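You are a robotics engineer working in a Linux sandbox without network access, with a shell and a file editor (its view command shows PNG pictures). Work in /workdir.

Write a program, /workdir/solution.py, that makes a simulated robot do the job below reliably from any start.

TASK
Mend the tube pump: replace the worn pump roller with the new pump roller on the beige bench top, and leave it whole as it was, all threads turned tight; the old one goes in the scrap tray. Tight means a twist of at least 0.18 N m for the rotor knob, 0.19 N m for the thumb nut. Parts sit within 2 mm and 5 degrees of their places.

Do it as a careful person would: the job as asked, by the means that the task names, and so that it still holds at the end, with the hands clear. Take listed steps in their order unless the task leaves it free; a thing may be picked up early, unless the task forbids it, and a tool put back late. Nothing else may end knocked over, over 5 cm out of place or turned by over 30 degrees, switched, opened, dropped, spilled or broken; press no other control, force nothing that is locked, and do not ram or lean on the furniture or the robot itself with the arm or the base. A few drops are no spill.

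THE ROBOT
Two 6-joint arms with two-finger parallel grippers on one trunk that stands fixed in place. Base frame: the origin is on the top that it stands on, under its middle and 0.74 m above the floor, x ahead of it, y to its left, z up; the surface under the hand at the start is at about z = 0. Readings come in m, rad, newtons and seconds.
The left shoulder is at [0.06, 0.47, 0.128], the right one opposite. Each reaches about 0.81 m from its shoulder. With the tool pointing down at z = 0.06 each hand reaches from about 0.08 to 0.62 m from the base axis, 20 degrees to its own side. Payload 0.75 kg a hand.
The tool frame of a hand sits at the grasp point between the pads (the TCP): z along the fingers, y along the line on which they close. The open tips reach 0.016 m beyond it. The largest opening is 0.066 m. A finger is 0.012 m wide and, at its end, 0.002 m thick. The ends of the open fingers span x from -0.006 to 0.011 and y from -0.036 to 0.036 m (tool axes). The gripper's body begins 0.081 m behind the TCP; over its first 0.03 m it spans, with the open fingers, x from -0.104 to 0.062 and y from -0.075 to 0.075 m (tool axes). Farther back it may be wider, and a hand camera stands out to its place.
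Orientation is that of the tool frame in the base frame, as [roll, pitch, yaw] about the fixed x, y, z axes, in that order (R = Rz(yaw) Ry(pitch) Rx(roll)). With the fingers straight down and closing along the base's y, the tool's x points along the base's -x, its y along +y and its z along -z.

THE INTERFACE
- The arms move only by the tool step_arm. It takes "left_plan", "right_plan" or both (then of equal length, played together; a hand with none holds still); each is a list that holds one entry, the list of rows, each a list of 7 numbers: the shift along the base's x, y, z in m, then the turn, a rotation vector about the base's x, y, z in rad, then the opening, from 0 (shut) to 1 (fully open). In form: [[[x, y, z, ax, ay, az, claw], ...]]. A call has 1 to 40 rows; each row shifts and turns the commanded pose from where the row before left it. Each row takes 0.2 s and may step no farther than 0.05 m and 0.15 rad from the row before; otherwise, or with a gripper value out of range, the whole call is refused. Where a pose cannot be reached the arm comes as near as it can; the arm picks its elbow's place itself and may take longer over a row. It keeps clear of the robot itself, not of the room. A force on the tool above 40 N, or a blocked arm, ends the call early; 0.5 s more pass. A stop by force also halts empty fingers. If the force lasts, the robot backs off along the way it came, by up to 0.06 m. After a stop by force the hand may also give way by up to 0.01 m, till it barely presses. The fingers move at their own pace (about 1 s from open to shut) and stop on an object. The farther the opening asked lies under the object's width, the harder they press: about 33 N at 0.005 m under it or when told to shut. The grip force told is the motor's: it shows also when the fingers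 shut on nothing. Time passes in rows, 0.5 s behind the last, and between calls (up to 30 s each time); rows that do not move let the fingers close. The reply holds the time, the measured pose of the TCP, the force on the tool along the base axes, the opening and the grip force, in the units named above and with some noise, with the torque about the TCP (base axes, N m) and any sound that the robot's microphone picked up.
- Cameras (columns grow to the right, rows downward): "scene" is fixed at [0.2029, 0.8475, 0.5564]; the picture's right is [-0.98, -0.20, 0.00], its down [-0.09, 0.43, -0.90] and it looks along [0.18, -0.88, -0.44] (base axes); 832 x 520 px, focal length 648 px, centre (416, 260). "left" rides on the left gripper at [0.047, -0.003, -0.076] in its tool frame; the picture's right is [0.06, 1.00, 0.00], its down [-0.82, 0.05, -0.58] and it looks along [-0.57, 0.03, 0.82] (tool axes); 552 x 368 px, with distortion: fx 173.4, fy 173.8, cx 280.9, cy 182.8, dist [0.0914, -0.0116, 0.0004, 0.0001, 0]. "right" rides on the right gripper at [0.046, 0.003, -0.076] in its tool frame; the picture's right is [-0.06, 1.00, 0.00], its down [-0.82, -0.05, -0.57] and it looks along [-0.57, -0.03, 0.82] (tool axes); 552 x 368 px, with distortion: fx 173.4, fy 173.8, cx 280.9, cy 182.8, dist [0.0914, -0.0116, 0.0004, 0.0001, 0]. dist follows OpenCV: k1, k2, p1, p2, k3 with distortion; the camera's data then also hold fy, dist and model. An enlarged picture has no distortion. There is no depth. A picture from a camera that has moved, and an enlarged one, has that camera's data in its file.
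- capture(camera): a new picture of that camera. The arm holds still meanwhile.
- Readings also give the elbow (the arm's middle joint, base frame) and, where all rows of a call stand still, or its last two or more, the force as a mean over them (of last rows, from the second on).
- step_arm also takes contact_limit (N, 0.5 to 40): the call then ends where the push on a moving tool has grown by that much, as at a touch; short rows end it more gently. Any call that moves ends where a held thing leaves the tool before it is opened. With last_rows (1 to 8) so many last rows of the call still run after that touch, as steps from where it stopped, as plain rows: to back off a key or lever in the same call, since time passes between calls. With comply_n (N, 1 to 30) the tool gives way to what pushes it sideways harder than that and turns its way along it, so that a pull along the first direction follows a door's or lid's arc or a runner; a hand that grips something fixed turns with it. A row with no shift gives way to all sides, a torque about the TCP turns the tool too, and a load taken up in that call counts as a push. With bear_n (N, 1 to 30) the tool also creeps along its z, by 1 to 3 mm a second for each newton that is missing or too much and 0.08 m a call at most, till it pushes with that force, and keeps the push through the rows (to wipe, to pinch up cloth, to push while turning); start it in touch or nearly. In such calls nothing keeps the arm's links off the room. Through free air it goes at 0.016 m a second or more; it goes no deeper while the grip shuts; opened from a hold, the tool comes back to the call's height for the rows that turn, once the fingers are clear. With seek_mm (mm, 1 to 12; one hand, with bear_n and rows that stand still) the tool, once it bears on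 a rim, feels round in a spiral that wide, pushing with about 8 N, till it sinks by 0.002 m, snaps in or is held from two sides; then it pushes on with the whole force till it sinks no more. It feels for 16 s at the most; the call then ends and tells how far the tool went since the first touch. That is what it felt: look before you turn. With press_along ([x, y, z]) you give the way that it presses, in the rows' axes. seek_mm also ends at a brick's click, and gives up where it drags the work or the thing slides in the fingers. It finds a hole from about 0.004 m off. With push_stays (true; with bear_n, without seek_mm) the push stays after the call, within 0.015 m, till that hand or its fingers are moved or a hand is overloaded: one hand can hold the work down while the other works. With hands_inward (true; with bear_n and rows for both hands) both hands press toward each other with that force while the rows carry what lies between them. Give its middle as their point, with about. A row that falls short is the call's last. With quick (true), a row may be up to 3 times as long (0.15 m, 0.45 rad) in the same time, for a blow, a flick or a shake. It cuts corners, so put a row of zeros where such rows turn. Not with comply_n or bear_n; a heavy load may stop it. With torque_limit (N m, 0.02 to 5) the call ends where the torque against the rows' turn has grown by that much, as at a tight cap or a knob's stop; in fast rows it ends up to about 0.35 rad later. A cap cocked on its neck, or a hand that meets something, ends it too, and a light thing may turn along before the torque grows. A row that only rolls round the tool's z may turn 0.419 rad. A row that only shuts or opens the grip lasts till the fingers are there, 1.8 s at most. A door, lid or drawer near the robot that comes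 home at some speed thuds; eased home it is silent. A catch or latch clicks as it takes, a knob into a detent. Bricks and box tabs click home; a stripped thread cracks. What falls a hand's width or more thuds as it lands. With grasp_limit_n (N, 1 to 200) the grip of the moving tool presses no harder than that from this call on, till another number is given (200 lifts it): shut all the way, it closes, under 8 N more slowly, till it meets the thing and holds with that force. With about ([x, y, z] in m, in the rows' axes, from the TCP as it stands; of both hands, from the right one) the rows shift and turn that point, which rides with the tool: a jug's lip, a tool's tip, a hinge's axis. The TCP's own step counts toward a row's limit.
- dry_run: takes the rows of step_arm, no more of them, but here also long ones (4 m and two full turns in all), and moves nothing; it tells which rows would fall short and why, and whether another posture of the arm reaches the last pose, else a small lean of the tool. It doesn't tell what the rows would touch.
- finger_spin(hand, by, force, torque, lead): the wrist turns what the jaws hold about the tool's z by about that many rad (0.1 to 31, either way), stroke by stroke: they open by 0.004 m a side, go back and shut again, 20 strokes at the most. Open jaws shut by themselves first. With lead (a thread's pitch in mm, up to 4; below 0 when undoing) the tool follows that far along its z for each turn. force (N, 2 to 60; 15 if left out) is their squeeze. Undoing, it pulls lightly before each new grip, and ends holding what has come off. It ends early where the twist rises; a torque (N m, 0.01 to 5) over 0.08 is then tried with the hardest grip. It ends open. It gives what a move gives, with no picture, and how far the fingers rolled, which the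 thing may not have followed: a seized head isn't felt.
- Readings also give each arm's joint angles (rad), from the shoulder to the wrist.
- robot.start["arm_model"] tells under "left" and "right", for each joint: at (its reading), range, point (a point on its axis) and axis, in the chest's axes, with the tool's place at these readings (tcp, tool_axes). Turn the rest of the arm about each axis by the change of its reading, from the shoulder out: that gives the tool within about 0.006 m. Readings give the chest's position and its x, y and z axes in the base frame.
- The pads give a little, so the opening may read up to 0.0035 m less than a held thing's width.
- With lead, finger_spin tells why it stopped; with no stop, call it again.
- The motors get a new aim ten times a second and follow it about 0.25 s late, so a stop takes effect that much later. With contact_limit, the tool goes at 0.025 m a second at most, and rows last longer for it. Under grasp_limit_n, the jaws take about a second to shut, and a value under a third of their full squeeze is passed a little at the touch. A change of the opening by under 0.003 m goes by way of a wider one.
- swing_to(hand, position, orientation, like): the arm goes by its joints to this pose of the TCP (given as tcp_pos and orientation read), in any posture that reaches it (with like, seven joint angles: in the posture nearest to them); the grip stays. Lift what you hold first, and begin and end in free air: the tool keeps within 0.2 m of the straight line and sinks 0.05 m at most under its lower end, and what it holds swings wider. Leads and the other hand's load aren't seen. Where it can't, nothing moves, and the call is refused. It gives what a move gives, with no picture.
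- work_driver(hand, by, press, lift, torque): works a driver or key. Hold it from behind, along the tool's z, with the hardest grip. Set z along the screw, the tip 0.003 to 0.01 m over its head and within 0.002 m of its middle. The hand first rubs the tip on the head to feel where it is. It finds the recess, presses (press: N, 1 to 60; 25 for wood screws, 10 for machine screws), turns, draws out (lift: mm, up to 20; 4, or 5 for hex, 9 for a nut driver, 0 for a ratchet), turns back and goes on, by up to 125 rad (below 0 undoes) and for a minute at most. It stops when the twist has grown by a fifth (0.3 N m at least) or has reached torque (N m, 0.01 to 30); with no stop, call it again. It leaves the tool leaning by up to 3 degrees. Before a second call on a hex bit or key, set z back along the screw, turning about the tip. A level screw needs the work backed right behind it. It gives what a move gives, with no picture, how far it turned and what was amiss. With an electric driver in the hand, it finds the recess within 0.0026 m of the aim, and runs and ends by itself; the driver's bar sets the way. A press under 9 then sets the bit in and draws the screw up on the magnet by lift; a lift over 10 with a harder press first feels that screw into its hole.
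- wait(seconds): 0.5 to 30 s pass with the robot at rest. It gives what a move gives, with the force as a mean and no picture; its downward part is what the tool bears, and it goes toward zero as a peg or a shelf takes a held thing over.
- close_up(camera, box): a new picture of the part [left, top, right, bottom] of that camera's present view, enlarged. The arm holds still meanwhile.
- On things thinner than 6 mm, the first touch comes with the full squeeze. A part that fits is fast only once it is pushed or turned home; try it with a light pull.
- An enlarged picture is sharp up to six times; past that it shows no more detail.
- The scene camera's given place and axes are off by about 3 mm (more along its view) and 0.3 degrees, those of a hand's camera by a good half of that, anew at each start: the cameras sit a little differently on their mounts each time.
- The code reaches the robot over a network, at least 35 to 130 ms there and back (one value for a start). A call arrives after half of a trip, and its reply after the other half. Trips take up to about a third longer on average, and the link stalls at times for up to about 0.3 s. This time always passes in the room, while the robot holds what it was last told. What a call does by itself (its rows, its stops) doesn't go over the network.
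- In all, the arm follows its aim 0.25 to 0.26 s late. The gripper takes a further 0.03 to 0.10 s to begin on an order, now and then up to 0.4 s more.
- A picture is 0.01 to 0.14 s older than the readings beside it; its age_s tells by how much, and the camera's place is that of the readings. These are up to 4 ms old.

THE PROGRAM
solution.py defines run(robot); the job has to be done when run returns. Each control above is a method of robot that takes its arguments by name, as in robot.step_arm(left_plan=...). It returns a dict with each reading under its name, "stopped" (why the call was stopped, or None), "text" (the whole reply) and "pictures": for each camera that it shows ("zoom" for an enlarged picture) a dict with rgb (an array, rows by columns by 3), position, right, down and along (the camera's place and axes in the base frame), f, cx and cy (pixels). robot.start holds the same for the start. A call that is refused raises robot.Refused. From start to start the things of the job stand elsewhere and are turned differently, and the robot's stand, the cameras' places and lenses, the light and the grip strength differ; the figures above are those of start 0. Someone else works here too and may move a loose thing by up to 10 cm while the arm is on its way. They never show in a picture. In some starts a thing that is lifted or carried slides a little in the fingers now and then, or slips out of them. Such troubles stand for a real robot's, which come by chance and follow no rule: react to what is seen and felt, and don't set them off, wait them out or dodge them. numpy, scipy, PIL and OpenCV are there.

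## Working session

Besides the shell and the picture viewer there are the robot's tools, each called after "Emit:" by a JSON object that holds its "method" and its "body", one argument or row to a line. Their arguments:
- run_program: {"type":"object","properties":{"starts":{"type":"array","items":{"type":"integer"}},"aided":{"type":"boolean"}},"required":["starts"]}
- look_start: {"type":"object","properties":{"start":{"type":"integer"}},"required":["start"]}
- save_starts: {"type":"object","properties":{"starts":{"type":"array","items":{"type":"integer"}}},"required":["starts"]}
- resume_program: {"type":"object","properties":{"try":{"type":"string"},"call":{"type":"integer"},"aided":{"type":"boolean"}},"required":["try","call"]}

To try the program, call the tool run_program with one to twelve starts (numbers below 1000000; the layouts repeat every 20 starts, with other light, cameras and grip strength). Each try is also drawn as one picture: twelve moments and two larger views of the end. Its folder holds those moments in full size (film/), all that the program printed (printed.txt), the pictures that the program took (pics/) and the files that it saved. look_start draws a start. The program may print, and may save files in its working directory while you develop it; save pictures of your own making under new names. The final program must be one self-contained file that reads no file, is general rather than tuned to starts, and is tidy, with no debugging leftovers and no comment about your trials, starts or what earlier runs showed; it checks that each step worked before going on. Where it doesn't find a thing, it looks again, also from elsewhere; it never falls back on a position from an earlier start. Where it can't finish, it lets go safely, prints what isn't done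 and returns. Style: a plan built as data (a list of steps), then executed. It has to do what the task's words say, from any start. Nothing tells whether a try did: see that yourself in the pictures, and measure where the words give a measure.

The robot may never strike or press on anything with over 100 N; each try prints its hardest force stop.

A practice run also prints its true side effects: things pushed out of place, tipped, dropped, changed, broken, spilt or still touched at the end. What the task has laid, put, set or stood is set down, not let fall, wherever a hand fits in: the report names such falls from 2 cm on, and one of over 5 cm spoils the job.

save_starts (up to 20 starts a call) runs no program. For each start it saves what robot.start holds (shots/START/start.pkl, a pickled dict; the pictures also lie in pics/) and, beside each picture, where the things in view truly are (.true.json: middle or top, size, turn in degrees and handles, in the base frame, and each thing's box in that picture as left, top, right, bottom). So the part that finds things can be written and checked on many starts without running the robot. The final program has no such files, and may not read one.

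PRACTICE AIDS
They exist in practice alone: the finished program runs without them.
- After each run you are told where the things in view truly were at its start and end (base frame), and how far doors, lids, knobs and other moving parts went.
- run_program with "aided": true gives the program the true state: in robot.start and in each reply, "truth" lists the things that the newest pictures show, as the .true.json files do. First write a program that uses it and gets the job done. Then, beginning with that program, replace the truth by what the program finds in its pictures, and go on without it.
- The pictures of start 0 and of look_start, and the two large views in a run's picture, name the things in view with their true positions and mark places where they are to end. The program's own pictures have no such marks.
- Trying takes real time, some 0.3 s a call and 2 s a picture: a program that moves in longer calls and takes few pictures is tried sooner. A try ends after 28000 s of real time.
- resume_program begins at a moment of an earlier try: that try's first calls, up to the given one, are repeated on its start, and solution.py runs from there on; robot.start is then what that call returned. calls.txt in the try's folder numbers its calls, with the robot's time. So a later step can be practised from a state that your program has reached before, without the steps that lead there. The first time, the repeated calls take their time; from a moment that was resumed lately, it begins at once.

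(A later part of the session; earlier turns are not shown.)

```bash
cd /workdir; cat dev/p3_arm.py dev/p4_bench.py
```

```text
# ---------------------------------------------------------------- the arms

JOINTS = [0, 1, 3, 4, 5, 6]
WIDEST = 0.066
WRIST = 0.2
REACH = 0.598
FULL_STROKE = 2.85    # how far the last joint is rolled, either way


def camera_of(picture):
    pose = frame(picture["position"])
    pose[:3, :3] = Rotation.from_matrix(np.array([picture[k] for k in ("right", "down", "along")]).T).as_matrix()
    return pose


class Arm:
    """One arm with its camera. Poses are true ones: the readings, corrected by what the camera saw."""

    def __init__(self, robot, readings, side):
        self.robot, self.readings, self.side = robot, readings, side
        model, chest = robot.start["arm_model"][side], np.array(robot.start["chest position"])
        self.rest, self.limits = np.array(model["at"])[JOINTS], np.array(model["range"])[JOINTS]
        self.axes = np.array(model["axis"])[JOINTS]
        self.axes /= norm(self.axes, axis=1, keepdims=True)
        self.pivots = np.array(model["point"])[JOINTS] + chest
        self.rest_pose = frame(np.array(model["tcp"]) + chest)
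        self.rest_pose[:3, :3] = Rotation.from_matrix(np.array(model["tool_axes"]).T).as_matrix()
        self.shoulder = self.pivots[1]
        self.lens = {k: v for k, v in robot.start["pictures"][side].items() if k != "rgb"}
        self.size = robot.start["pictures"][side]["rgb"].shape[1::-1]
        self.given_mount = inv(self.read_pose) @ camera_of(self.lens)
        self.mount, self.trued = self.given_mount, False
        self.offsets = np.zeros(6)
        self.gains = np.ones(3)
        self.claw = 1.0
        self.roll_axis, self.anchored = -UP, False
        self.dead_ends = []
        self.winding = np.sign(self.axes[5] @ self.rest_pose[:3, 2])
        self.sign = np.sign(self.shoulder[1])
        self.home = pointing_down((0.15, self.sign * 0.35, 0.32))

    # -- readings and kinematics

    def reading(self, name):
        return np.array(self.readings[f"{self.side}_{name}"])

    @property
    def joints(self):
        return self.reading("joint angles")[JOINTS]

    @property
    def wound(self):
        """The angle of the last joint, counted the way that drives a thread in."""
        return self.winding * self.joints[5]

    @property
    def gap(self):
        return float(self.reading("finger_gap"))

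    @property
    def force(self):
        return self.reading("ft_force")

    @property
    def twist(self):
        """The torque with which the hand drives a thread in."""
        return -float(self.reading("torque") @ self.read_pose[:3, 2])

    @property
    def read_pose(self):
        pose = frame(self.reading("tcp_pos"))
        pose[:3, :3] = Rotation.from_euler("xyz", self.reading("orientation")).as_matrix()
        return pose

    @property
    def pose(self):
        return self.correction(self.joints, self.offsets) @ self.read_pose

    def correction(self, joints, offsets):
        return self.forward(joints + offsets)[0] @ inv(self.forward(joints)[0])

    def forward(self, joints):
        """Tool pose and Jacobian at these joint angles."""
        carried, axes, pivots = np.eye(4), [], []
        for axis, pivot, angle in zip(self.axes, self.pivots, joints - self.rest):
            axes.append(carried[:3, :3] @ axis)
            pivots.append(apply(carried, pivot))
            turn = frame(turn=axis * angle)
            turn[:3, 3] = pivot - turn[:3, :3] @ pivot
            carried = carried @ turn
        pose = carried @ self.rest_pose
        return pose, np.c_[np.cross(axes, pose[:3, 3] - np.array(pivots)), axes].T

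    def solve(self, pose):
        """Joint readings at which the tool truly has this pose, or None. The last joint's limits are not heeded."""
        joints = self.rest.copy()
        for _ in range(40 if self.stretch(pose) < REACH + 0.004 else 0):
            now, jacobian = self.forward(joints)
            error = np.concatenate(between(now, pose))
            if norm(error) < 2e-5:
                joints = wrapped(joints - self.offsets)
                inside = (joints > self.limits[:, 0] + 0.08) & (joints < self.limits[:, 1] - 0.08)
                return joints if inside[:5].all() else None
            step = jacobian.T @ np.linalg.solve(jacobian @ jacobian.T + 1e-5 * np.eye(6), error)
            joints += step / max(1, abs(step).max() / 0.5)
        return None

    def stretch(self, pose):
        return norm(apply(pose, (0, 0, -WRIST)) - self.shoulder)

    def within_reach(self, pose, point=(0, 0, 0)):
        """The pose, leant about `point` of the tool toward the shoulder as far as the arm needs to reach it."""
        pivot, leant = frame(apply(pose, point)), pose
        for _ in range(150):
            if self.stretch(leant) < REACH and self.solve(leant) is not None:
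                return leant
            hinge = np.cross(self.shoulder - leant[:3, 3], leant[:3, 2])
            leant = pivot @ frame(turn=0.005 * hinge / norm(hinge)) @ inv(pivot) @ leant
        raise Trouble(f"the {self.side} arm cannot reach {pose[:3, 3].round(3)}")

    # -- moving

    def call(self, control, **arguments):
        reply = getattr(self.robot, control)(**arguments)
        self.readings.update({k: v for k, v in reply.items() if k.startswith(("left_", "right_"))})
        return reply

    def rows(self, shift, turn=(0, 0, 0), pace=0.045):
        count = int(max(1, np.ceil(norm(shift) / pace), np.ceil(norm(turn) / 0.145)))
        return [[*(np.r_[shift, turn] / count).tolist(), self.claw]] * count

    def play(self, rows, **options):
        """Run rows, also those after one that falls short, and keep track of the commanded roll axis.

        False if a twist ended them early.
        """
        for _ in range(len(rows) // 40 + 8):
            reply = self.call("step_arm", **{f"{self.side}_plan": [rows[:40]]}, **options)
            short = re.search(r"out of reach.*?row (\d+)", reply["text"])
            for row in rows[:40]:
                self.roll_axis = frame(turn=row[3:6])[:3, :3] @ self.roll_axis
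            if short or reply["stopped"]:
                self.roll_axis, self.anchored = self.read_pose[:3, 2], False
            if reply["stopped"]:
                if "torque" in reply["stopped"]:
                    return False
                if "left the tool" not in reply["stopped"]:
                    self.dead_ends.append(self.pose)
                raise Trouble(f"the {self.side} arm stopped: {reply['stopped']}")
            rows = rows[int(short[1]) if short else 40:]
            if not rows:
                return True
        raise Trouble(f"the {self.side} arm cannot go that way")

    def anchor(self):
        """In free air, command the present pose outright, so that the commanded roll axis is known exactly."""
        if not self.anchored:
            sag = 0.03 * (norm(self.pose[:2, 3] - self.shoulder[:2]) - 0.2)
            pose = self.read_pose @ inv(self.pose) @ self.within_reach(shifted(self.pose, UP * sag))
            with contextlib.suppress(self.robot.Refused):
                self.call("swing_to", hand=self.side, position=pose[:3, 3].tolist(), like=self.reading("joint angles").tolist(),
                          orientation=Rotation.from_matrix(pose[:3, :3]).as_euler("xyz").tolist())
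                self.roll_axis, self.anchored = pose[:3, 2], True

    def roll(self, angle, pace=0.41, rise=0.0, **options):
        """Turn the last joint alone; a positive angle drives a thread in."""
        count = int(max(1, np.ceil(abs(angle) / pace)))
        return self.play([[0, 0, rise / count, *(self.roll_axis * angle / count).tolist(), self.claw]] * count, **options)

    def roll_to(self, wound, **options):
        return self.roll(wound - self.wound, **options)

    def nudge(self, shift, turn=(0, 0, 0), pace=0.02, **options):
        return self.play(self.rows(shift, turn, pace), **options)

    def travel(self, *goals, pace=0.03, **options):
        """Along straight lines through these poses, rolling the way that the wrist allows."""
        route = [self.joints]
        for goal in goals:
            start, end = route[-1], self.solve(self.within_reach(goal))
            if abs(wrapped(end[5] - start[5])) < 0.45:
                end[5] = start[5] + wrapped(end[5] - start[5])
            end[5] = np.clip(end[5], -FULL_STROKE - 0.05, FULL_STROKE + 0.05)
            origin = self.forward(start + self.offsets)[0]
            shift, turn = between(origin, goal)
            count = int(max(norm(shift) / pace, norm(turn) / 0.135, abs(end - start)[5] / 0.2)) + 1
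            for share in np.arange(1, count + 1) / count:
                guess = start + share * (end - start)
                pose = self.forward(guess + self.offsets)[0]
                pose[:3, 3] = origin[:3, 3] + share * shift
                route.append(self.solve(self.within_reach(pose)))
        poses = [self.forward(joints)[0] for joints in route]
        return self.play([row for pair in zip(poses, poses[1:]) for row in self.rows(*between(*pair))], **options)

    def rise(self, height):
        """Go straight up by this much, making up for what the joints swallow."""
        level = self.pose[2, 3] + height
        for _ in range(3):
            if self.pose[2, 3] < level - 0.003:
                self.travel(at_height(self.pose, level), pace=0.01)

    def rock(self):
        """Sway the tool a little along and about each axis, to ease a jam."""
        ways = np.diag([0.003, 0.003, 0, 0.025, 0.025, 0.06])[[0, 1, 3, 4, 5]]
        self.play([[*(sign * way).tolist(), self.claw] for way in ways for sign in (1, 0, -1, -1, 0, 1)])

    def correction_step(self, pose, point):
        """Shift and turn that bring `point` of the tool to where it is at this pose.

        The last millimetres sideways are made by tipping the wrist, whose steps are finer than the arm's.
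        """
        now, pose = self.pose, self.within_reach(pose, point)
        miss, turn = apply(pose, point) - apply(now, point), between(now, pose)[1]
        lever = apply(now, point) - apply(now, (0, 0, -WRIST))
        tip = np.cross(lever, miss * (1, 1, 0)) / (lever @ lever) * (norm(miss[:2]) > 0.00025)
        if norm((turn - tip)[:2]) > 0.022 or now[2, 2] > -0.9:
            return between(now, pose)
        return UP * (miss - np.cross(tip, lever))[2] + np.cross(tip, now[:3, 2] * WRIST), tip + UP * turn[2]

    def settle(self, pose, point=(0, 0, 0), slack=0.0006, slack_z=0.003, slack_yaw=0.05, tries=7):
        """Correct the command until `point` of the tool is where it is at this pose, unless something is in the way.

        The arm rises and sinks in jerks, so its height is corrected only in part, and only where it has to be.
        Returns what is still missing.
        """
        pose, owed = self.within_reach(pose, point), np.zeros(3)
        for attempt in range(tries + 1):
            now = self.pose
            miss, turn = apply(pose, point) - apply(now, point), between(now, pose)[1]
            level = abs(miss[2]) < slack_z
            if level and norm(miss[:2]) < slack and norm(turn[:2]) < 0.028 and abs(turn[2]) < slack_yaw:
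                break
            if norm(owed) > 0.006 and norm(self.force) > 10:
                self.nudge(-owed)
                break
            if attempt < tries:
                shift, turn = self.correction_step(shifted(pose, -UP * miss[2] * (1 if level else 0.3)), point)
                self.nudge(shift, turn)
                owed += shift - between(now, self.pose)[0]
        if norm(miss) > 0.012:
            self.dead_ends.append(pose)
            raise Trouble(f"the {self.side} hand is held up")
        return miss

    def set_gap(self, gap, **options):
        self.claw = float(np.clip(gap / WIDEST, 0, 1))
        return self.nudge((0, 0, 0), **options)

    # -- looking

    def raw_pixels(self, points):
        local = apply(inv(self.pose @ self.mount), points)
        flat = np.clip(local[:, :2] / np.maximum(local[:, 2:], 0.01), -1.6, 1.6)
        square = np.sum(flat ** 2, axis=1, keepdims=True)
        k1, k2 = self.lens.get("dist", (0, 0))[:2]
        return flat * (1 + k1 * square + k2 * square ** 2) * self.lens["f"] + (self.lens["cx"], self.lens["cy"])

    def shoot(self, points=None, margin=12):
        """A picture enlarged to just hold these points, or of the whole view, with the readings that go with it."""
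        size = np.array(self.size)
        low, high = np.zeros(2), size
        if points is not None:
            pixels = np.clip(self.raw_pixels(points), 0, size)
            span = size * np.clip(np.max((np.ptp(pixels, axis=0) + 2 * margin) / size), 1 / 5, 1)
            low = np.clip((pixels.min(0) + pixels.max(0) - span) / 2, 0, size - span)
            high = low + span
        reply = self.call("close_up", camera=self.side, box=[int(round(v)) for v in (*low, *high)])
        return reply["pictures"]["zoom"], self.joints, self.gap

    def develop(self, shot):
        """The view that a shot gives with the present calibration."""
        picture, joints, gap = shot
        read_pose = camera_of(picture) @ inv(self.given_mount)
        tool = self.correction(joints, self.offsets) @ read_pose
        view = View(picture, tool @ self.mount, self.gains)
        view.tool, view.read_pose, view.joints = tool, read_pose, joints
        for side in (-1, 1):
            view.hide(apply(tool, (np.vstack([FINGER_TIP, FINGER_BACK]) + (0, gap / 2, 0)) * (1, side, 1)))
        return view

    def look(self, points=None, margin=12):
        return self.develop(self.shoot(points, margin))

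    def calibrate_colours(self, shots):
        """The colour balance, from the beige of the bench."""
        pixels = np.vstack([picture["rgb"][:150:3, ::3].reshape(-1, 3) for picture, _, _ in shots]).astype(float)
        pixels = pixels[pixels.sum(1) > 200]
        for width in (0.035, 0.02):
            self.gains = BENCH_COLOUR / np.median(pixels[off_beige(pixels * self.gains) < width], axis=0)

    def calibrate_mount(self):
        """The camera's place on the hand, from the fingertips in its picture."""
        view = self.look(apply(self.pose, [(0.016, -0.045, 0.016), (-0.012, 0.045, 0)]))
        fit = Fit([view], finger_edges(self.gap), view.tool, [0.004] * 3 + [0] * 3, (30, 20, 10, 5, 3), 40)
        if fit.share > 0.6:
            self.mount = inv(fit.pose) @ view.camera


def calibrate_joints(sightings):
    """Set the arms' joint offsets from sightings (arm, view, fit) of the pump, and return its pose."""
    arms, pump = list({arm: None for arm, _, _ in sightings}), sightings[0][2].pose
    usual = np.radians([1, 1, 1, 3, 3, 3])

    def misfit(values):
        errors = [values[3:] / np.tile(usual, len(arms))]
        for arm, view, fit in sightings:
            offsets = values[3:].reshape(-1, 6)[arms.index(arm)]
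            camera = arm.correction(view.joints, offsets) @ view.read_pose @ arm.mount
            shift, turn = between(camera, upright(values[0], values[1], 0, values[2]) @ inv(fit.pose) @ view.camera)
            errors += [shift / 0.001, turn / 0.004]
        return np.concatenate(errors)

    values = least_squares(misfit, np.r_[pump[:2, 3], heading(pump), np.zeros(6 * len(arms))], loss="soft_l1").x
    if abs(values[3:]).max() > 0.2:
        raise Trouble("the sightings of the pump do not agree")
    for arm, offsets in zip(arms, values[3:].reshape(-1, 6)):
        arm.offsets = offsets
    return upright(values[0], values[1], 0, values[2])


# ---------------------------------------------------------------- the pump, the tray and the bench

CELL = 0.004
CELLS = np.stack(np.meshgrid(np.arange(-0.12, 0.66, CELL), np.arange(-0.52, 0.52, CELL), indexing="ij"), -1)
PLATE = block((-0.064, -0.05, 0.066), (0.064, 0.046, 0.072), 0.002)
CLAMPS = [block((x - 0.0075, -0.048, 0.071), (x + 0.0075, -0.038, 0.089), 0.001) for x in (-0.0315, 0.0315)]
PUMP_PRISMS = [(0, 0, (0.07, 0.065), 0, 0.072), (0, 0, (0, 0), 0.036, 0.085), (0, 0, (0, 0), 0.004, 0.119),
               *[(side * 0.05, 0, (0, 0), 0.006, 0.119) for side in (-1, 1)],
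               *[(side * 0.0315, -0.043, (0.0075, 0.005), 0, 0.089) for side in (-1, 1)]]
PUMP_HULL = np.vstack([block((-0.07, -0.065, 0), (0.07, 0.065, 0.072)), block((-0.063, -0.04, 0.1), (0.063, 0.04, 0.112)),
                       block((-0.063, -0.013, 0.1), (0.063, 0.013, 0.156))])
TRAY_HALF, TRAY_FLOOR, TRAY_RIM = np.array([0.055, 0.04]), 0.004, 0.028


def from_above(view, z):
    """The picture's colours on the bench grid at the level z, and which cells it shows."""
    pixels = view.project(np.dstack([CELLS, np.full(CELLS.shape[:2], z)]))
    return sample(view.rgb, pixels), view.shows(pixels)


def outside(points, pose, half):
    """Signed distance of points from an upright rectangle, seen from above."""
    beyond = abs((points[..., :2] - pose[:2, 3]) @ pose[:2, :2]) - half
    return norm(np.maximum(beyond, 0), axis=-1) + np.minimum(beyond.max(-1), 0)


def clearances(points, prisms):
    """Signed distances of points from each of some upright prisms: pose, half sides, radius of the corners, top."""
    return np.array([np.maximum(outside(points, pose, half) - radius, points[..., 2] - top) for pose, half, radius, top in prisms])


def depth(points, prisms):
    """How deep points lie in the bench or in one of the prisms."""
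    return -np.minimum(points[..., 2], clearances(points, prisms).min(0))


def match_rectangle(evidence, half):
    """The upright pose at which a rectangle has most evidence just inside and least just outside."""
    around = np.stack(np.meshgrid(*[np.arange(-24, 25) * CELL] * 2, indexing="ij"), -1)
    best = (-np.inf, None)
    for yaw in np.radians(np.arange(0, 180, 5)):
        distance = outside(around, upright(0, 0, 0, yaw), half)
        inner, outer = (distance < -0.001) & (distance > -0.014), (distance > 0.002) & (distance < 0.012)
        score = cv2.filter2D(evidence, -1, inner / inner.sum() - outer / outer.sum(), borderType=cv2.BORDER_CONSTANT)
        if score.max() > best[0]:
            best = (score.max(), upright(*CELLS.reshape(-1, 2)[score.argmax()], 0, yaw))
    return best


def pump_edges(view, pose):
    """Edge source for the pump's teal plate and its two white clamps."""
    yield from Silhouette(teal_on_white, PLATE)(view, pose)
    for clamp in CLAMPS:
        yield from Silhouette(white_on_teal, clamp)(view, pose)


def fit_pump(view, guess):
    return Fit([view], pump_edges, guess, [0.003] * 3 + [0.006] * 3, (12, 8, 4, 2), 22)


def find_pump(view):
    """How well the view shows the pump's teal plate, and a fit of the pump each way round."""
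    colours, seen = from_above(view, 0.072)
    blue = (colours[..., 2] - colours[..., 1]) / (colours.sum(-1) + 30) > 0.07
    teal = np.clip(tealness(colours) / 0.08 - 1.0, 0, 1) * ~blue
    match, middle = match_rectangle((teal - 0.5) * seen, (0.064, 0.048))
    fits = [Fit([view], pump_edges, middle @ upright(0, 0, 0, yaw) @ frame((0, 0.002, 0)),
                [0.01] * 3 + [0.05] * 3, (12, 10, 6, 4, 3, 2), 22) for yaw in (0, np.pi)]
    return match, fits


def find_tray(view):
    """How well the view shows the red tray, and its pose."""
    colours, seen = from_above(view, TRAY_RIM - 0.004)
    red = np.clip(redness(colours) / 0.1 - 1.2, 0, 1)
    return match_rectangle((red - 0.5) * seen, TRAY_HALF)


def bare_bench(view):
    """The cells of the bench grid that the view shows to be empty."""
    colours, seen = from_above(view, 0.0)
    return seen & is_beige(colours)
```

```bash
cd /workdir; cat dev/p5_parts.py
```

```text
# ---------------------------------------------------------------- the parts

PITCH = 0.001
FALLEN = 0.4          # the tilt from which a part counts as fallen over
FINGERTIPS = (0.003, 0, 0.012)
YAWS = np.radians(np.arange(-180, 180, 15))


@dataclass
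class Kind:
    """What a sort of part looks like, and how it is gripped and fitted. Heights count from its foot."""
    colour: object
    edges: object
    prisms: list          # the room it takes up: half length, half width, radius of the corners, top
    hold: float           # the height at which it is gripped
    pad: tuple            # the point of the tool that meets it there
    width: float          # its width between the pads
    stroke: float         # how far it goes down its pins or its thread
    threaded: bool = False
    two_ended: bool = False
    period: float = 0.0   # the turn after which it fits again; 0 if it is round
    play: float = 0.011   # how much wider than it the fingers may open on the pump
    holes: tuple = ()     # holes that tell how it is turned
    capped: bool = False  # whether it is bright and plain on top, with a dark bore only in its foot
    falls: tuple = ()     # how it may lie on the bench when it has fallen over: its tilt and the height of its foot
    steepest: float = np.pi   # the tilt up to which it can be taken up

    @property
    def radius(self):
        return max(np.hypot(x, y) + radius for x, y, radius, _ in self.prisms)

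    @property
    def height(self):
        return max(top for *_, top in self.prisms)

    def middle(self, pose):
        return apply(pose, UP * self.height / 2)

    def bounds(self, pose, margin=0.0):
        return apply(pose, drum(self.radius + margin, 0, self.height))

    def grip(self, yaw, lean=0.0):
        """The tool's pose in the part's frame; with a steep lean, the part is taken by the fingertips."""
        hold = self.hold - 0.003 * (abs(lean) > 2)
        return pointing_down(UP * hold, yaw, lean) @ frame(-np.array(self.pad if abs(lean) < FALLEN else FINGERTIPS))

    def rest(self, held):
        """How it is set down from this pose in the hand: on its foot, or else on its side or its head."""
        quarters = int((np.pi - tilt(held) + 0.6) / (np.pi / 2))
        lying = frame(UP * (0, self.radius, self.height)[quarters], (0, quarters * np.pi / 2, 0))
        return lying @ upright(0, 0, 0, -np.arctan2(held[2, 1], held[2, 0]))

    def guesses(self, view, place, ground, yaw):
        """The poses in which it may stand or lie where the view shows a blob of it."""
        poses = [upright(*place[:2], ground, yaw + turn) for turn in np.unique(np.arange(-4, 5) / 9 * self.period)]
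        for angle, lift in self.falls:
            lying = frame(UP * lift, (0, angle, 0))
            lying[0, 3] = -self.middle(lying)[0]
            x, y, _ = view.on_level(view.project(place), self.middle(lying)[2])
            poses += [upright(x, y, ground, turn) @ lying for turn in (YAWS[::2] if angle < np.pi else [0])]
        return poses

    def fit_resting(self, view, guess):
        """A fit of it as it rests on the bench, free to slide and to turn about the vertical."""
        base = upright(*self.middle(guess)[:2])
        lie, turning = inv(base) @ guess, 0.1 if tilt(guess) > FALLEN else 0.05 * bool(self.period)
        fit = Fit([view], lambda _, pose: self.edges(view, pose @ lie), base,
                  [0.004, 0.004, 0.001, 0.005, 0.005, turning], (25, 12, 6, 3, 2))
        fit.pose = self.turned_to_holes(view, fit.pose @ lie)
        if fit.count < 20 or view.shows(view.project(self.bounds(fit.pose))).mean() < 0.45:
            fit.share = 0.0
        if self.capped and tilt(guess) < FALLEN and self.shows_bore(view, fit.pose):
            fit.share = 0.0
        return fit

    def shows_bore(self, view, pose):
        middle, rim = (sample(view.rgb, view.project(apply(pose, np.vstack([ring(r, self.height, count=12) for r in radii])))).max(-1)
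                       for radii in ((0.001, 0.002, 0.003, 0.004), (0.006, 0.008, 0.01)))
        return middle.min() < 0.65 * np.median(rim)

    def search(self, views, points, obstacles, rivals, rng, count=30000):
        """The pose, near one of these points and turned anyhow, in which the views show it; None if they don't.

        It is not sunk into the obstacles, nor where one of its rivals, the parts that look like it, has its middle.
        """
        evidence, skin = [Evidence(view, self.edges, self.colour) for view in views], rng.choice(np.vstack(self.edges.bodies), 16)

        def poses_at(places, turns):
            poses = np.tile(np.eye(4), (len(places), 1, 1))
            poses[:, :3, :3], poses[:, :3, 3] = turns.as_matrix(), places - turns.apply(UP * self.hold)
            return poses

        def score(places, turns, blur):
            poses = poses_at(places, turns)
            sunk = np.clip(depth(skin @ poses[:, :3, :3].swapaxes(1, 2) + poses[:, None, :3, 3], obstacles) / 0.005 - 1, 0, 1)
            middles = places + turns.apply(UP * (self.height / 2 - self.hold))
            barred = np.any(norm(middles[:, None] - rivals, axis=-1) < 0.014, axis=1) | (poses[:, 2, 2] < np.cos(self.steepest))
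            straight = 0.12 * self.capped * poses[:, 2, 2] ** 30
            return np.mean([one.likeness(poses, blur) for one in evidence], axis=0) + straight - sunk.mean(1) - barred

        odds = (np.mean([one.vote(points) for one in evidence], axis=0) + 0.05) ** 4 * (depth(points, obstacles) < 0.006)
        angles = rng.uniform((0, np.cos(self.steepest), 0), (2 * np.pi, 1, 2 * np.pi), (count, 3))
        angles[:, 1] = np.arccos(angles[:, 1])
        best, place, turn = climb(score, rng.choice(points, count, p=odds / odds.sum()), Rotation.from_euler("ZYZ", angles),
                                  0.004 + self.radius / 8, rng)
        fit = Fit(views, self.edges, poses_at(place[None], turn)[0], [0.003] * 3 + [0.1] * 3, (6, 4, 3, 2))
        if best < 0.4 or fit.share < 0.4:
            return None
        if self.capped and abs(fit.pose[2, 2]) > 0.9:
            ways = sorted([fit.pose, fit.pose @ frame(UP * 2 * self.hold, (0, np.pi, 0))], key=tilt)
            return ways[int(sum(self.shows_bore(view, ways[0]) for view in views) > 1)]
        return self.turned_to_holes(max(views, key=lambda view: apply(inv(fit.pose), view.camera[:3, 3])[2]), fit.pose)

    def fit_held(self, view, guess):
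        """A fit of it in the fingers, where it may have slid, swung or turned; a small change counts as likelier."""
        freedom = [0.003, 0.003, 0.002, 0.03, 0.03, 0.03 * bool(self.period)]
        fits = [Fit([view], self.edges, guess, freedom, (5, 3, 2))]
        if fits[0].share < 0.8:
            pads = view.tool @ frame(self.pad)
            turns = [(0, swing, 0) for swing in (0, -0.1, 0.1, -0.2, 0.2)] + [(0, 0, -0.08), (0, 0, 0.08)] * bool(self.period)
            fits += [Fit([view], self.edges, pads @ frame(turn=turn) @ inv(pads) @ guess, freedom, (25, 12, 6, 3, 2)) for turn in turns]
        fit = max(fits, key=lambda fit: fit.share + 0.03 * (fit is fits[0]) - 0.5 * norm(between(guess, fit.pose)[1][:2]))
        return Fit([view], self.edges, self.turned_to_holes(view, fit.pose), freedom, (5, 3, 2))

    def turned_to_holes(self, view, pose):
        """The pose, turned about its axis to where the rims of the holes stand out most."""
        def contrast(turned):
            inner, outer = (view.project(apply(turned, np.vstack([ring(radius + side, top, x, y, 24) for radius, top, x, y in self.holes])))
                            for side in (-0.0007, 0.0007))
            seen = view.shows(inner) & view.shows(outer)
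            return np.sum(np.minimum(norm(sample(view.rgb, inner) - sample(view.rgb, outer), axis=1), 25) * seen) / (seen.sum() + 8)

        if not self.holes:
            return pose
        return max((pose @ upright(0, 0, 0, turn) for turn in np.linspace(-0.5, 0.5, 121) * self.period), key=contrast)


GUARD_PLATE = np.vstack([drum(0.011, 0, 0.005, 0, x, y) for x in (-0.051, 0.051) for y in (-0.029, 0.029)])
GUARD_HOLES = [(0.004, 0.005, x, 0) for x in (-0.05, 0.05)]
DISC_HOLES = [(0.0035, 0.005, x, y) for x, y in ((0, -0.0185), (-0.016, 0.00925), (0.016, 0.00925))]
ROLLER_BODY = drum(0.009, 0, 0.022, 0.0005)

NUT = Kind(is_black, Silhouette(dark, drum(0.0065, 0, 0.033, 0.0005), drum(0.01295, 0.032, 0.044, 0.0007)),
           prisms=[(0, 0, 0.013, 0.044)], hold=0.038, pad=(0, 0, 0.002), width=0.0256, stroke=0.007,
           threaded=True, falls=[(1.375, 0.0064), (np.pi, 0.044)])
KNOB = Kind(is_orange, Silhouette(orange, drum(0.0066, 0, 0.009), drum(0.0139, 0.008, 0.02, 0.0005)),
            prisms=[(0, 0, 0.014, 0.02)], hold=0.014, pad=(0, 0, 0.008), width=0.028, stroke=0.007,
            threaded=True, play=0.02, capped=True, falls=[(0.83, 0.0049), (np.pi / 2, 0.014), (np.pi, 0.02)])
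GUARD = Kind(is_tinted, Silhouette(hazy, GUARD_PLATE, holes=GUARD_HOLES),
             prisms=[(0.062, 0.04, 0, 0.005), (0, 0, 0.021, 0.034)], hold=0.018, pad=(0.003, 0, 0.009), width=0.042,
             stroke=0.012, period=np.pi, steepest=1.15)
DISC = Kind(is_black, Silhouette(dark, drum(0.027, 0, 0.005, 0.001), holes=DISC_HOLES),
            prisms=[(0, 0, 0.027, 0.005), (0, 0, 0.011, 0.013)], hold=0.0075, pad=(0.003, 0, 0.0135), width=0.022,
            stroke=0.02, period=2 * np.pi / 3, holes=DISC_HOLES, steepest=1.15)
ROLLER = Kind(is_white, Silhouette(white, ROLLER_BODY),
              prisms=[(0, 0, 0.009, 0.022)], hold=0.015, pad=FINGERTIPS, width=0.018, stroke=0.027,
              two_ended=True, falls=[(np.pi / 2, 0.009)])
WORN_ROLLER = replace(ROLLER, colour=is_brown, edges=Silhouette(brown, ROLLER_BODY))


@dataclass(eq=False)
class Part:
    name: str
    kind: Kind
    seat: np.ndarray          # its pose on the pump
    place: str = "seat"       # seat, bench, astray (lying on or against something), hand or lost
    pose: np.ndarray = None   # its pose off the pump; in the hand, in the tool's frame
    proud: float = 0.0        # how far it stands above its seat
    dropped: bool = False     # whether it has slipped from the fingers

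    @property
    def fallen(self):
        return self.place in ("bench", "astray") and tilt(self.pose) > FALLEN

    @property
    def untidy(self):
        return self.fallen or self.place == "astray"


def hand_points(gap):
    """Points on the underside of a hand (fingers, rail, camera, rear housing and wrist), in the tool's frame."""
    points = []
    for z, low, high, thick in ((0.016, -0.002, 0.008, 0.002), (0.007, -0.005, 0.009, 0.007), (-0.002, -0.008, 0.011, 0.012),
                                (-0.02, -0.015, 0.016, 0.022), (-0.04, -0.025, 0.025, 0.028), (-0.06, -0.025, 0.025, 0.03)):
        points += [(x, side * (gap / 2 + y), z) for x in (low, high) for y in np.linspace(0, thick, 4) for side in (-1, 1)]
    for low, high, half, z in ((-0.03, 0.03, 0.075, -0.077), (0.03, 0.068, 0.022, -0.07), (-0.115, -0.03, 0.026, -0.098),
                               (-0.12, -0.1, 0.026, -0.118), (-0.125, -0.1, 0.026, -0.14)):
        points += [(x, y, z) for x in np.arange(low, high + 0.003, 0.0095) for y in np.linspace(-half, half, int(half / 0.005))]
    return np.vstack([points] + [ring(0.05, z, count=12) for z in (-0.13, -0.17, -0.21, -0.25)])


def blobs(view, kind):
    """Points above the bench at which the view shows a patch of a kind's colour and size."""
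    colours = cv2.GaussianBlur(view.rgb, (0, 0), view.focal / 400)
    mask = cv2.morphologyEx((kind.colour(colours) & (view.hidden == 0)).astype(np.uint8), cv2.MORPH_OPEN, np.ones((3, 3)))
    count, labels, stats, middles = cv2.connectedComponentsWithStats(mask)
    places = []
    for label in range(1, count):
        place = view.on_level(middles[label], 0.9 * kind.prisms[0][-1])
        if norm(place - view.camera[:3, 3]) < 0.6:
            size = stats[label, cv2.CC_STAT_AREA] / max(view.cover(kind.bounds(upright(*place[:2]))).sum(), 1)
            if 0.15 < size < 1.5:
                inner, outer = (cv2.dilate((labels == label).astype(np.uint8), np.ones((k, k))) for k in (7, 15))
                around = colours[(outer > inner) & (view.hidden == 0)]
                if np.sum((off_beige(around) < 0.022) | is_red(around)) > 0.45 * len(around):
                    places.append(place)
    return places
```

```bash
cd /workdir; sed -n 1,380p dev/p6_job.py
```

```text
# ---------------------------------------------------------------- the job

LOOKOUT = 0.32        # a height above all that stands on the bench
HOME = 0.0028         # a part that rests lower than this above its seat is taken to be on it
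TIGHT = 0.33          # the twist to be read, of which the joint's friction takes up to 0.1 N m
AIMS = [(0, 0), (0, 0), (0.001, 0), (-0.001, 0), (0, 0.001), (0, -0.001)]


class Job:
    """What is known of the bench and the parts, and the steps that change it."""

    def __init__(self, robot):
        readings = dict(robot.start)
        self.arms = [Arm(robot, readings, side) for side in ("right", "left")]
        self.pump = self.tray = self.room = self.holder = None
        self.rounds, self.rng = 0, np.random.default_rng(0)
        front = upright(0, -0.0185, 0.076)
        self.parts = {part.name: part for part in (
            Part("left nut", NUT, upright(-0.05, 0, 0.112)), Part("right nut", NUT, upright(0.05, 0, 0.112)),
            Part("guard", GUARD, upright(0, 0, 0.107)), Part("knob", KNOB, upright(0, 0, 0.112)),
            Part("disc", DISC, upright(0, 0, 0.099)), Part("worn roller", WORN_ROLLER, front),
            Part("left roller", ROLLER, upright(-0.016, 0.00925, 0.076)), Part("right roller", ROLLER, upright(0.016, 0.00925, 0.076)),
            Part("new roller", ROLLER, front, "lost", np.eye(4)))}

    # -- looking round

    def look_round(self):
        """Calibrate both arms, find the pump, the tray and the loose parts, and map the bench."""
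        self.rounds += 1
        shots = [(arm, shot) for arm in self.arms for shot in self.survey(arm)]
        found = [(match, fit) for match, fits in (find_pump(arm.develop(shot)) for arm, shot in shots) for fit in fits]
        self.calibrate_at(max(found, key=lambda option: option[0] * option[1].count)[1].pose)
        views = [arm.develop(shot) for arm, shot in shots]
        match, self.tray = max(map(find_tray, views), key=lambda option: option[0])
        if match < 0.5:
            raise Trouble("the scrap tray was not found")
        bare = np.any([bare_bench(view) for view in views], axis=0)
        for part in self.parts.values():
            if part.place != "seat":
                self.find(part, views)
        self.map_bench(bare)

    def survey(self, arm):
        """Shots of the bench from above; each round takes them from other places."""
        self.make_way_for(arm)
        arm.claw = 1.0
        arm.travel(at_height(arm.pose, LOOKOUT), arm.home)
        if not arm.trued:
            arm.calibrate_mount()
        shots, side = [], (0.24, 0.18, 0.13)[self.rounds % 3]
        for x in (0.38, 0.28, 0.18, 0.08):
            arm.travel(pointing_down((x, arm.sign * side, LOOKOUT)))
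            shots.append(arm.shoot())
        arm.calibrate_colours(shots)
        return shots

    def calibrate_at(self, pump):
        """Look at the pump from close by with both arms, for its place and their joint offsets."""
        looks, pump = [], upright(*pump[:2, 3], 0, heading(pump))
        for arm in self.arms[::-1]:
            self.make_way_for(arm)
            for x, y, z, yaw in ((0.07, -0.04, 0.22, 0), (0.06, -0.03, 0.2, 0.4)):
                tool = pointing_down(apply(pump, (-arm.sign * x, y, z)), heading(pump) + np.pi / 2 + arm.sign * yaw)
                arm.travel(at_height(tool, arm.pose[2, 3]), tool)
                view = arm.look(apply(pump, PLATE), 25)
                looks.append((arm, view, sorted(find_pump(view)[1], key=lambda fit: -fit.pose[:, 0] @ pump[:, 0])))
        way_round = np.argmax(np.sum([[fit.count for fit in fits] for *_, fits in looks], axis=0))
        looks = [(arm, view, fits[way_round]) for arm, view, fits in looks]
        if min(fit.count for *_, fit in looks) < 100:
            raise Trouble("the pump was not found")
        self.pump = calibrate_joints(looks)

    def candidates(self, part, views):
        """Points at which the views show something like the part, those with most sightings first."""
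        places = []
        for view in views:
            view.hide(apply(self.pump, PUMP_HULL), 3)
            places += blobs(view, part.kind)
        taken = [(np.zeros(3), 0.07)] + [(arm.shoulder, 0.12) for arm in self.arms]
        taken += [(other.kind.middle(other.pose), 0.02) for other in self.parts.values() if other.place == "bench" and other is not part]
        places = np.reshape([place for place in places if abs(place[1]) < 0.56
                             and all(norm((place - middle)[:2]) > radius for middle, radius in taken)], (-1, 3))
        found = []
        while len(places):
            near = norm(places[:, None] - places, axis=-1) < 0.025
            group = near[np.argmax(near.sum(1) - 10 * norm(places[:, :2] - part.pose[:2, 3], axis=1))]
            found.append(np.median(places[group], axis=0))
            places = places[~group]
        return found

    def find(self, part, views):
        """Look from above at each place where the part may be, then search round them, and last of all try its seat."""
        last, places = part.pose, self.candidates(part, views)[:3]
        known = [last[:3, 3], self.pump[:3, 3]] * bool(last[:2, 3].any())
        for place in places + known[:1]:
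            arm = self.nearest_arm(place)
            way = (place - arm.shoulder)[:2]
            arm.travel(at_height(arm.pose, LOOKOUT), pointing_down((*place[:2] - way / 4, LOOKOUT), np.arctan2(way[1], way[0])))
            if self.sight(arm, part, upright(*place[:2], self.ground(place), heading(last)), 0.03):
                return
        part.place, searched = "lost", []
        for place in known + places[:2]:
            if all(norm((place - other)[:2]) > 0.06 for other in searched):
                searched.append(place)
                if self.search(part, place):
                    return
        if norm(between(last, self.pump @ part.seat)[0][:2]) < 0.06:
            part.place, part.proud = "seat", part.kind.stroke * part.kind.threaded
            _, arm, grip = self.best_grip(part)
            self.hover(arm, self.pose_of(part) @ grip)
            self.is_home(arm, part)

    def nearest_arm(self, place):
        """The arm nearest to a place, with the other out of its way."""
        arm = min(self.arms, key=lambda arm: norm((place - arm.shoulder)[:2]))
        self.make_way_for(arm)
        return arm

    def views_of(self, place):
        """Views of a place from four sides, their cameras set right by the pump where it shows."""
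        views = []
        for yaw in (1.3, 0.45, -0.45, -1.3):
            tool = upright(*place[:2], 0, yaw) @ pointing_down((-0.07, 0, LOOKOUT))
            arm = self.nearest_arm(tool[:3, 3])
            arm.travel(at_height(arm.pose, LOOKOUT), tool)
            view = arm.look(apply(upright(*place[:2]), drum(0.115, 0.02, 0.13)), 0)
            fit = fit_pump(view, self.pump)
            if fit.count > 60:
                view.camera = self.pump @ inv(fit.pose) @ view.camera
            views.append(view)
        return views

    def search(self, part, place):
        """Whether the part is found near a place, lying anyhow and on anything; if so, its pose is noted."""
        kind, steps = part.kind, np.arange(-0.12, 0.12, CELL)
        points = np.stack(np.meshgrid(place[0] + steps, place[1] + steps, np.arange(CELL, 0.19, CELL)), -1).reshape(-1, 3)
        rivals = [other.kind.middle(self.pose_of(other)) for other in self.parts.values()
                  if other is not part and other.place != "lost" and other.kind.colour is kind.colour]
        pose = kind.search(self.views_of(place), points, self.obstacles(part), np.reshape(rivals, (-1, 3)), self.rng)
        if pose is not None:
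            part.place, part.pose = "astray", pose
            shift = between(self.pump @ part.seat, pose)[0]
            if kind.threaded and norm(shift[:2]) < 0.004 and shift[2] < kind.stroke + 0.004 and tilt(pose) < 0.2:
                part.place, part.proud = "seat", shift[2]
        return pose is not None

    def sight(self, arm, part, guess, margin):
        """Whether the part stands or lies about where it is guessed; if so, its pose is noted."""
        kind, view = part.kind, arm.look(part.kind.bounds(guess, margin))
        fits = [kind.fit_resting(view, guess)]
        if fits[0].share < 0.85:
            fits += [kind.fit_resting(view, pose) for place in self.candidates(part, [copy.deepcopy(view)])[:2]
                     for pose in kind.guesses(view, place, self.ground(place), heading(guess))]
        fit = max(fits, key=lambda fit: fit.share + 0.05 * (fit is fits[0]) + 0.05 * (tilt(fit.pose) < FALLEN))
        if fit.share > 0.55:
            part.place, part.pose = "bench", fit.pose
        return fit.share > 0.55

    def in_tray(self, point):
        return outside(point, self.tray, TRAY_HALF) < 0

    def ground(self, point):
        return TRAY_FLOOR * self.in_tray(point)

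    def map_bench(self, bare):
        """For each cell of the bench, the distance to the nearest thing that is not part of the job."""
        free = cv2.morphologyEx(bare.astype(np.uint8), cv2.MORPH_OPEN, np.ones((3, 3)))
        for pose, half, radius, _ in self.obstacles():
            free |= outside(CELLS, pose, half) < radius + 0.016
        free |= self.in_tray(CELLS)
        self.room = CELL * (cv2.distanceTransform(free, cv2.DIST_L2, 5) - cv2.distanceTransform(1 - free, cv2.DIST_L2, 5))

    def room_at(self, points):
        return sample(self.room, (points[:, 1::-1] - CELLS[0, 0, ::-1]) / CELL)

    def pose_of(self, part):
        if part.place == "seat":
            return shifted(self.pump @ part.seat, UP * np.clip(part.proud, 0, part.kind.stroke))
        return part.pose

    def obstacles(self, ignore=None):
        """The things of the job as upright prisms: pose, half sides, radius of the corners, top."""
        prisms = [(self.pump @ frame((x, y, 0)), half, radius, top) for x, y, half, radius, top in PUMP_PRISMS]
        for axis, side in ((0, -1), (0, 1), (1, -1), (1, 1)):
            wall = np.eye(2)[axis] * TRAY_HALF
            prisms.append((self.tray @ upright(*side * wall), TRAY_HALF - wall, 0.002, TRAY_RIM))
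        for part in self.parts.values():
            if part is not ignore and part.untidy:
                middle, points = part.kind.middle(part.pose), part.kind.bounds(part.pose)
                prisms.append((frame(middle), (0, 0), norm((points - middle)[:, :2], axis=1).max(), points[:, 2].max()))
            elif part is not ignore and part.place in ("seat", "bench"):
                pose = self.pose_of(part)
                prisms += [(pose, (x, y), radius, pose[2, 3] + top) for x, y, radius, top in part.kind.prisms]
        return prisms

    def refit_pump(self, arm):
        view = arm.look(apply(self.pump, PLATE))
        if self.holder and self.holder[1].kind is not GUARD:
            view.hide(self.holder[1].kind.bounds(view.tool @ self.holder[1].pose))
        fit = fit_pump(view, self.pump)
        if fit.count < 70:
            raise Trouble("the pump is not where it was")
        self.pump = fit.pose
        return view

    def refit_held(self, arm, part):
        """See whether the part has moved in the fingers."""
        self.check_grip(arm, part)
        view = arm.look(part.kind.bounds(arm.pose @ part.pose, 0.006))
        fit = part.kind.fit_held(view, view.tool @ part.pose)
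        if fit.share > 0.35:
            part.pose = inv(view.tool) @ fit.pose

    def check_grip(self, arm, part):
        if not -0.006 < arm.gap - part.kind.width < 0.002:
            raise Trouble(f"the {part.name} is not between the fingers")

    def clutter_at(self, arm, part, spot, is_ground):
        """The cells round a spot that don't look like its ground, as seen past the held part."""
        view = arm.look(part.kind.bounds(spot, 0.03))
        view.hide(part.kind.bounds(view.tool @ part.pose, 0.003))
        colours, seen = from_above(view, self.ground(spot[:2, 3]))
        return CELLS[seen & ~is_ground(colours) & (norm(CELLS - spot[:2, 3], axis=-1) < part.kind.radius + 0.016)]

    def is_home(self, arm, part):
        """Whether the part is seen where it is thought to be on the pump; if it is not seen at all, it counts as lost."""
        view, kind = self.refit_pump(arm), part.kind
        fit = Fit([view], kind.edges, self.pose_of(part), [0.002, 0.002, 0.004, 0.01, 0.01, 0], (8, 5, 3, 2))
        shift = between(self.pose_of(part), fit.pose)[0]
        if fit.share < 0.25:
            part.place, part.pose = "lost", self.pump @ part.seat
        elif norm(shift) > 0.004:
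            part.proud += shift[2]
        return fit.share >= 0.25 and norm(shift) <= 0.004

    # -- choosing and going

    def strain(self, arm, tool, part, lift, margin):
        """How awkward a pose of the hand is: near things, leant, or at the end of the arm's reach."""
        stretch = arm.stretch(shifted(tool, UP * lift))
        if stretch > REACH + (0.02 if part.kind.threaded and tool[2, 3] > 0.1 else 0.002) or tool[2, 2] > -0.5:
            return np.inf
        joints = arm.solve(arm.within_reach(tool) if stretch > REACH else tool)
        if joints is None or joints[2] > 2.47 or joints[4] < 0.5 or abs(joints[5]) > FULL_STROKE:
            return np.inf
        hand = hand_points(part.kind.width + part.kind.play)
        points, forearm = apply(tool, hand), np.linspace(arm.shoulder, apply(tool, (0, 0, -WRIST)), 30)
        gaps = list(clearances(points, self.obstacles(part)).min(1))
        gaps.append(np.min(np.where(hand[:, 2] > -0.03, 0.01 + 5 * points[:, 2], 2 * points[:, 2] - 0.015)))
        gaps.append(min(norm(points[:, :2], axis=1).min() - 0.05, norm(forearm[:, :2], axis=1).min() - 0.09))
        clash = (min(*gaps, 0) / 0.003) ** 2
        gaps.append(np.min(self.room_at(points) + np.maximum(points[:, 2] - 0.03, 0) / 3))
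        crowding = np.sum(np.maximum(1 - np.array(gaps) / margin, 0) ** 2)
        tried = sum(norm(shift[:2]) < 0.04 and norm(turn) < 0.5 for shift, turn in (between(tool, end) for end in arm.dead_ends))
        wrist = 6 * min(1 + tool[2, 2], 0.1) + 8 * tool[2, 1] ** 2 + 3 * max(0.9 - joints[4], 0) ** 2 + 0.01 * joints[5] ** 2
        return clash + crowding + 2 * tried + wrist + 0.2 * stretch + 0.6 * (max(stretch - 0.55, 0) / 0.05) ** 2

    def strains(self, arm, part, pose, grips):
        """The strain of each grip on the part at this pose. On the pump, the camera is best at the front."""
        tools = [pose @ grip for grip in grips]
        if pose[2, 3] < 0.05:
            return np.array([self.strain(arm, tool, part, 0.01, 0.02) for tool in tools])
        lift = max(part.kind.stroke + 0.005 - (pose[2, 3] - part.seat[2, 3]), 0.005)
        return np.array([self.strain(arm, tool, part, lift, 0.005)
                         + 0.15 * (1 - np.sin(facing(tool) - heading(self.pump))) for tool in tools])

    def best_grip(self, part, goal=None):
        """The strain, the arm and the grip that suit the part where it is and where it is to go."""
        leans = (0,) if part.kind.threaded and not part.untidy else (0, 0.25, -0.25)
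        if part.fallen:
            leans = np.outer((1, -1), tilt(part.pose) - np.array([0, 0.3, 0.45, 0.6, 0.7, 0.77, 0.84])).ravel()
        options = []
        for arm in self.arms:
            for lean in leans:
                grips = [part.kind.grip(yaw, lean) for yaw in YAWS]
                strains = self.strains(arm, part, self.pose_of(part), grips)
                if part.fallen:
                    rest = next(self.free_places(arm, part)) @ part.kind.rest(inv(grips[0]))
                    strains += self.turned_strains(arm, part, rest, grips[0]).min() + 2.5 * tilt(rest)
                elif goal is not None:
                    there = self.strains(arm, part, goal, grips)
                    strains += there if part.kind.period else there.min()
                options.append((strains.min(), arm, grips[strains.argmin()]))
        return min(options, key=lambda option: option[0])

    def turned_strains(self, arm, part, pose, grip):
        """The strain of a grip on the part at this pose, for each of its turns about the vertical."""
        return self.strains(arm, part, pose, [inv(pose) @ swivelled(pose, yaw) @ grip for yaw in YAWS])

    def easiest_turn(self, arm, part, goal):
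        """The goal of a held part, turned as suits the hand best, and the strain of that.

        Where it is to lie, there must also be room for the leaning hand that then stands it up.
        """
        strains = self.turned_strains(arm, part, goal, inv(part.pose))
        if tilt(goal) > FALLEN:
            tool = pointing_down(apply(goal, UP * part.kind.hold) + UP * 0.015, np.arctan2(goal[1, 2], goal[0, 2]), -0.7)
            strains += np.min([self.turned_strains(one, part, goal, inv(goal) @ tool) for one in self.arms], axis=0)
        return swivelled(goal, YAWS[strains.argmin()]), strains.min()

    def free_places(self, arm, part, shared=False):
        """The best places on free bench near the pump for this arm or, if shared, for both.

        The way from the part's seat had better not lead over other things.
        """
        cells = CELLS[::2, ::2].reshape(-1, 2)
        room = np.min([self.room_at(cells)] + [outside(cells, pose, half) - radius for pose, half, radius, _ in self.obstacles()], axis=0)
        room = np.min([room, norm(cells, axis=1) - 0.1, outside(cells, self.tray, TRAY_HALF), 0.48 - abs(cells[:, 1])], axis=0)
        out = np.max([norm(cells - one.shoulder[:2], axis=1) for one in (self.arms if shared else [arm])], axis=0)
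        way = np.linspace((self.pump @ part.seat)[:2, 3], cells, 12)
        beside = [outside(way, self.tray, TRAY_HALF)] + [norm(way - other.pose[:2, 3], axis=-1) - other.kind.radius
                                                         for other in self.parts.values() if other.place == "bench" and other is not part]
        merit = np.minimum(room - part.kind.radius, 0.06) - 0.15 * norm(cells - self.pump[:2, 3], axis=1)
        merit -= 0.6 * np.clip(part.kind.radius + 0.01 - np.min(beside, axis=(0, 1)), 0, 0.04)
        merit -= np.maximum(out - 0.53, 0) * 5 if shared else 0.3 * np.maximum(abs(out - 0.34) - 0.08, 0)
        for _ in range(8):
            cell = cells[merit.argmax()]
            yield upright(*cell)
            merit[norm(cells - cell, axis=1) < 0.04] = -1

    def parking_spot(self, arm, part, shared):
        """A pose on free bench that the arm can bring the held part to."""
        options = []
        for place in self.free_places(arm, part, shared):
            options.append(self.easiest_turn(arm, part, place @ part.kind.rest(part.pose)))
            if options[-1][1] < 1.5:
                break
        spot, strain = min(options, key=lambda option: option[1])
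        if strain > 8:
            raise Trouble(f"there is no room for the {part.name}")
        return spot

    def make_way_for(self, arm):
        for other in self.arms:
            if other is not arm and norm(between(other.pose, other.home)[0]) > 0.04:
                other.travel(at_height(other.pose, LOOKOUT), other.home)

    def hover(self, arm, tool):
        """Go up, across and to rest above a pose, with the fingers and their load clear of the pump."""
        self.make_way_for(arm)
        here, hang = arm.pose, 0.016
        if self.holder:
            load = self.holder[1].kind.bounds(self.holder[1].pose)
            hang = max(hang, *(-np.min(load @ pose[2, :3]) for pose in (here, tool)))
        level = max(top for *_, top in self.obstacles()) + hang + 0.02
        room = self.room_at(np.linspace(here[:3, 3], tool[:3, 3], 20)).min() - 0.12 * (max(here[2, 2], tool[2, 2]) > -0.9)
        crossing = np.clip(0.28 - 3 * room, level, LOOKOUT)
        arm.travel(at_height(here, max(crossing, here[2, 3])), at_height(tool, crossing), at_height(tool, level))
        arm.anchor()

    # -- handling

    def descend(self, arm, part, tool, height, pace=0.03):
        """Go to this height above a grip; where the part is not in its usual place, ready to stop at a touch."""
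        arm.travel(shifted(tool, UP * height), pace=pace, **({"contact_limit": 18} if part.untidy else {}))

    def close_in(self, arm, part, grip):
        """Go to just above a stray part, and correct its pose by what is seen of it from there."""
        self.descend(arm, part, part.pose @ grip, part.kind.height - part.kind.hold + 0.03)
        fit = part.kind.fit_resting(arm.look(part.kind.bounds(part.pose, 0.012)), part.pose)
        if fit.share > 0.4 and norm(between(part.pose, fit.pose)[0]) < 0.008:
            part.pose = fit.pose

    def home_in(self, arm, part, grip):
        """Sight a loose part, then again from just above it, until it is seen to stay where it is.

        The leaning hand that comes for a fallen part sees it only from close by.
        """
        for attempt in range(int(part.fallen), 5):
            before = part.pose
            if attempt:
                self.descend(arm, part, before @ grip, part.kind.height - part.kind.hold + 0.03)
            if not self.sight(arm, part, before, 0.012):
                break
            shift, turn = between(before, part.pose)
            if norm(shift) > 0.02 or norm(turn) > FALLEN:
                raise Moved()
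            if attempt and norm(shift) < 0.003:
                return
```

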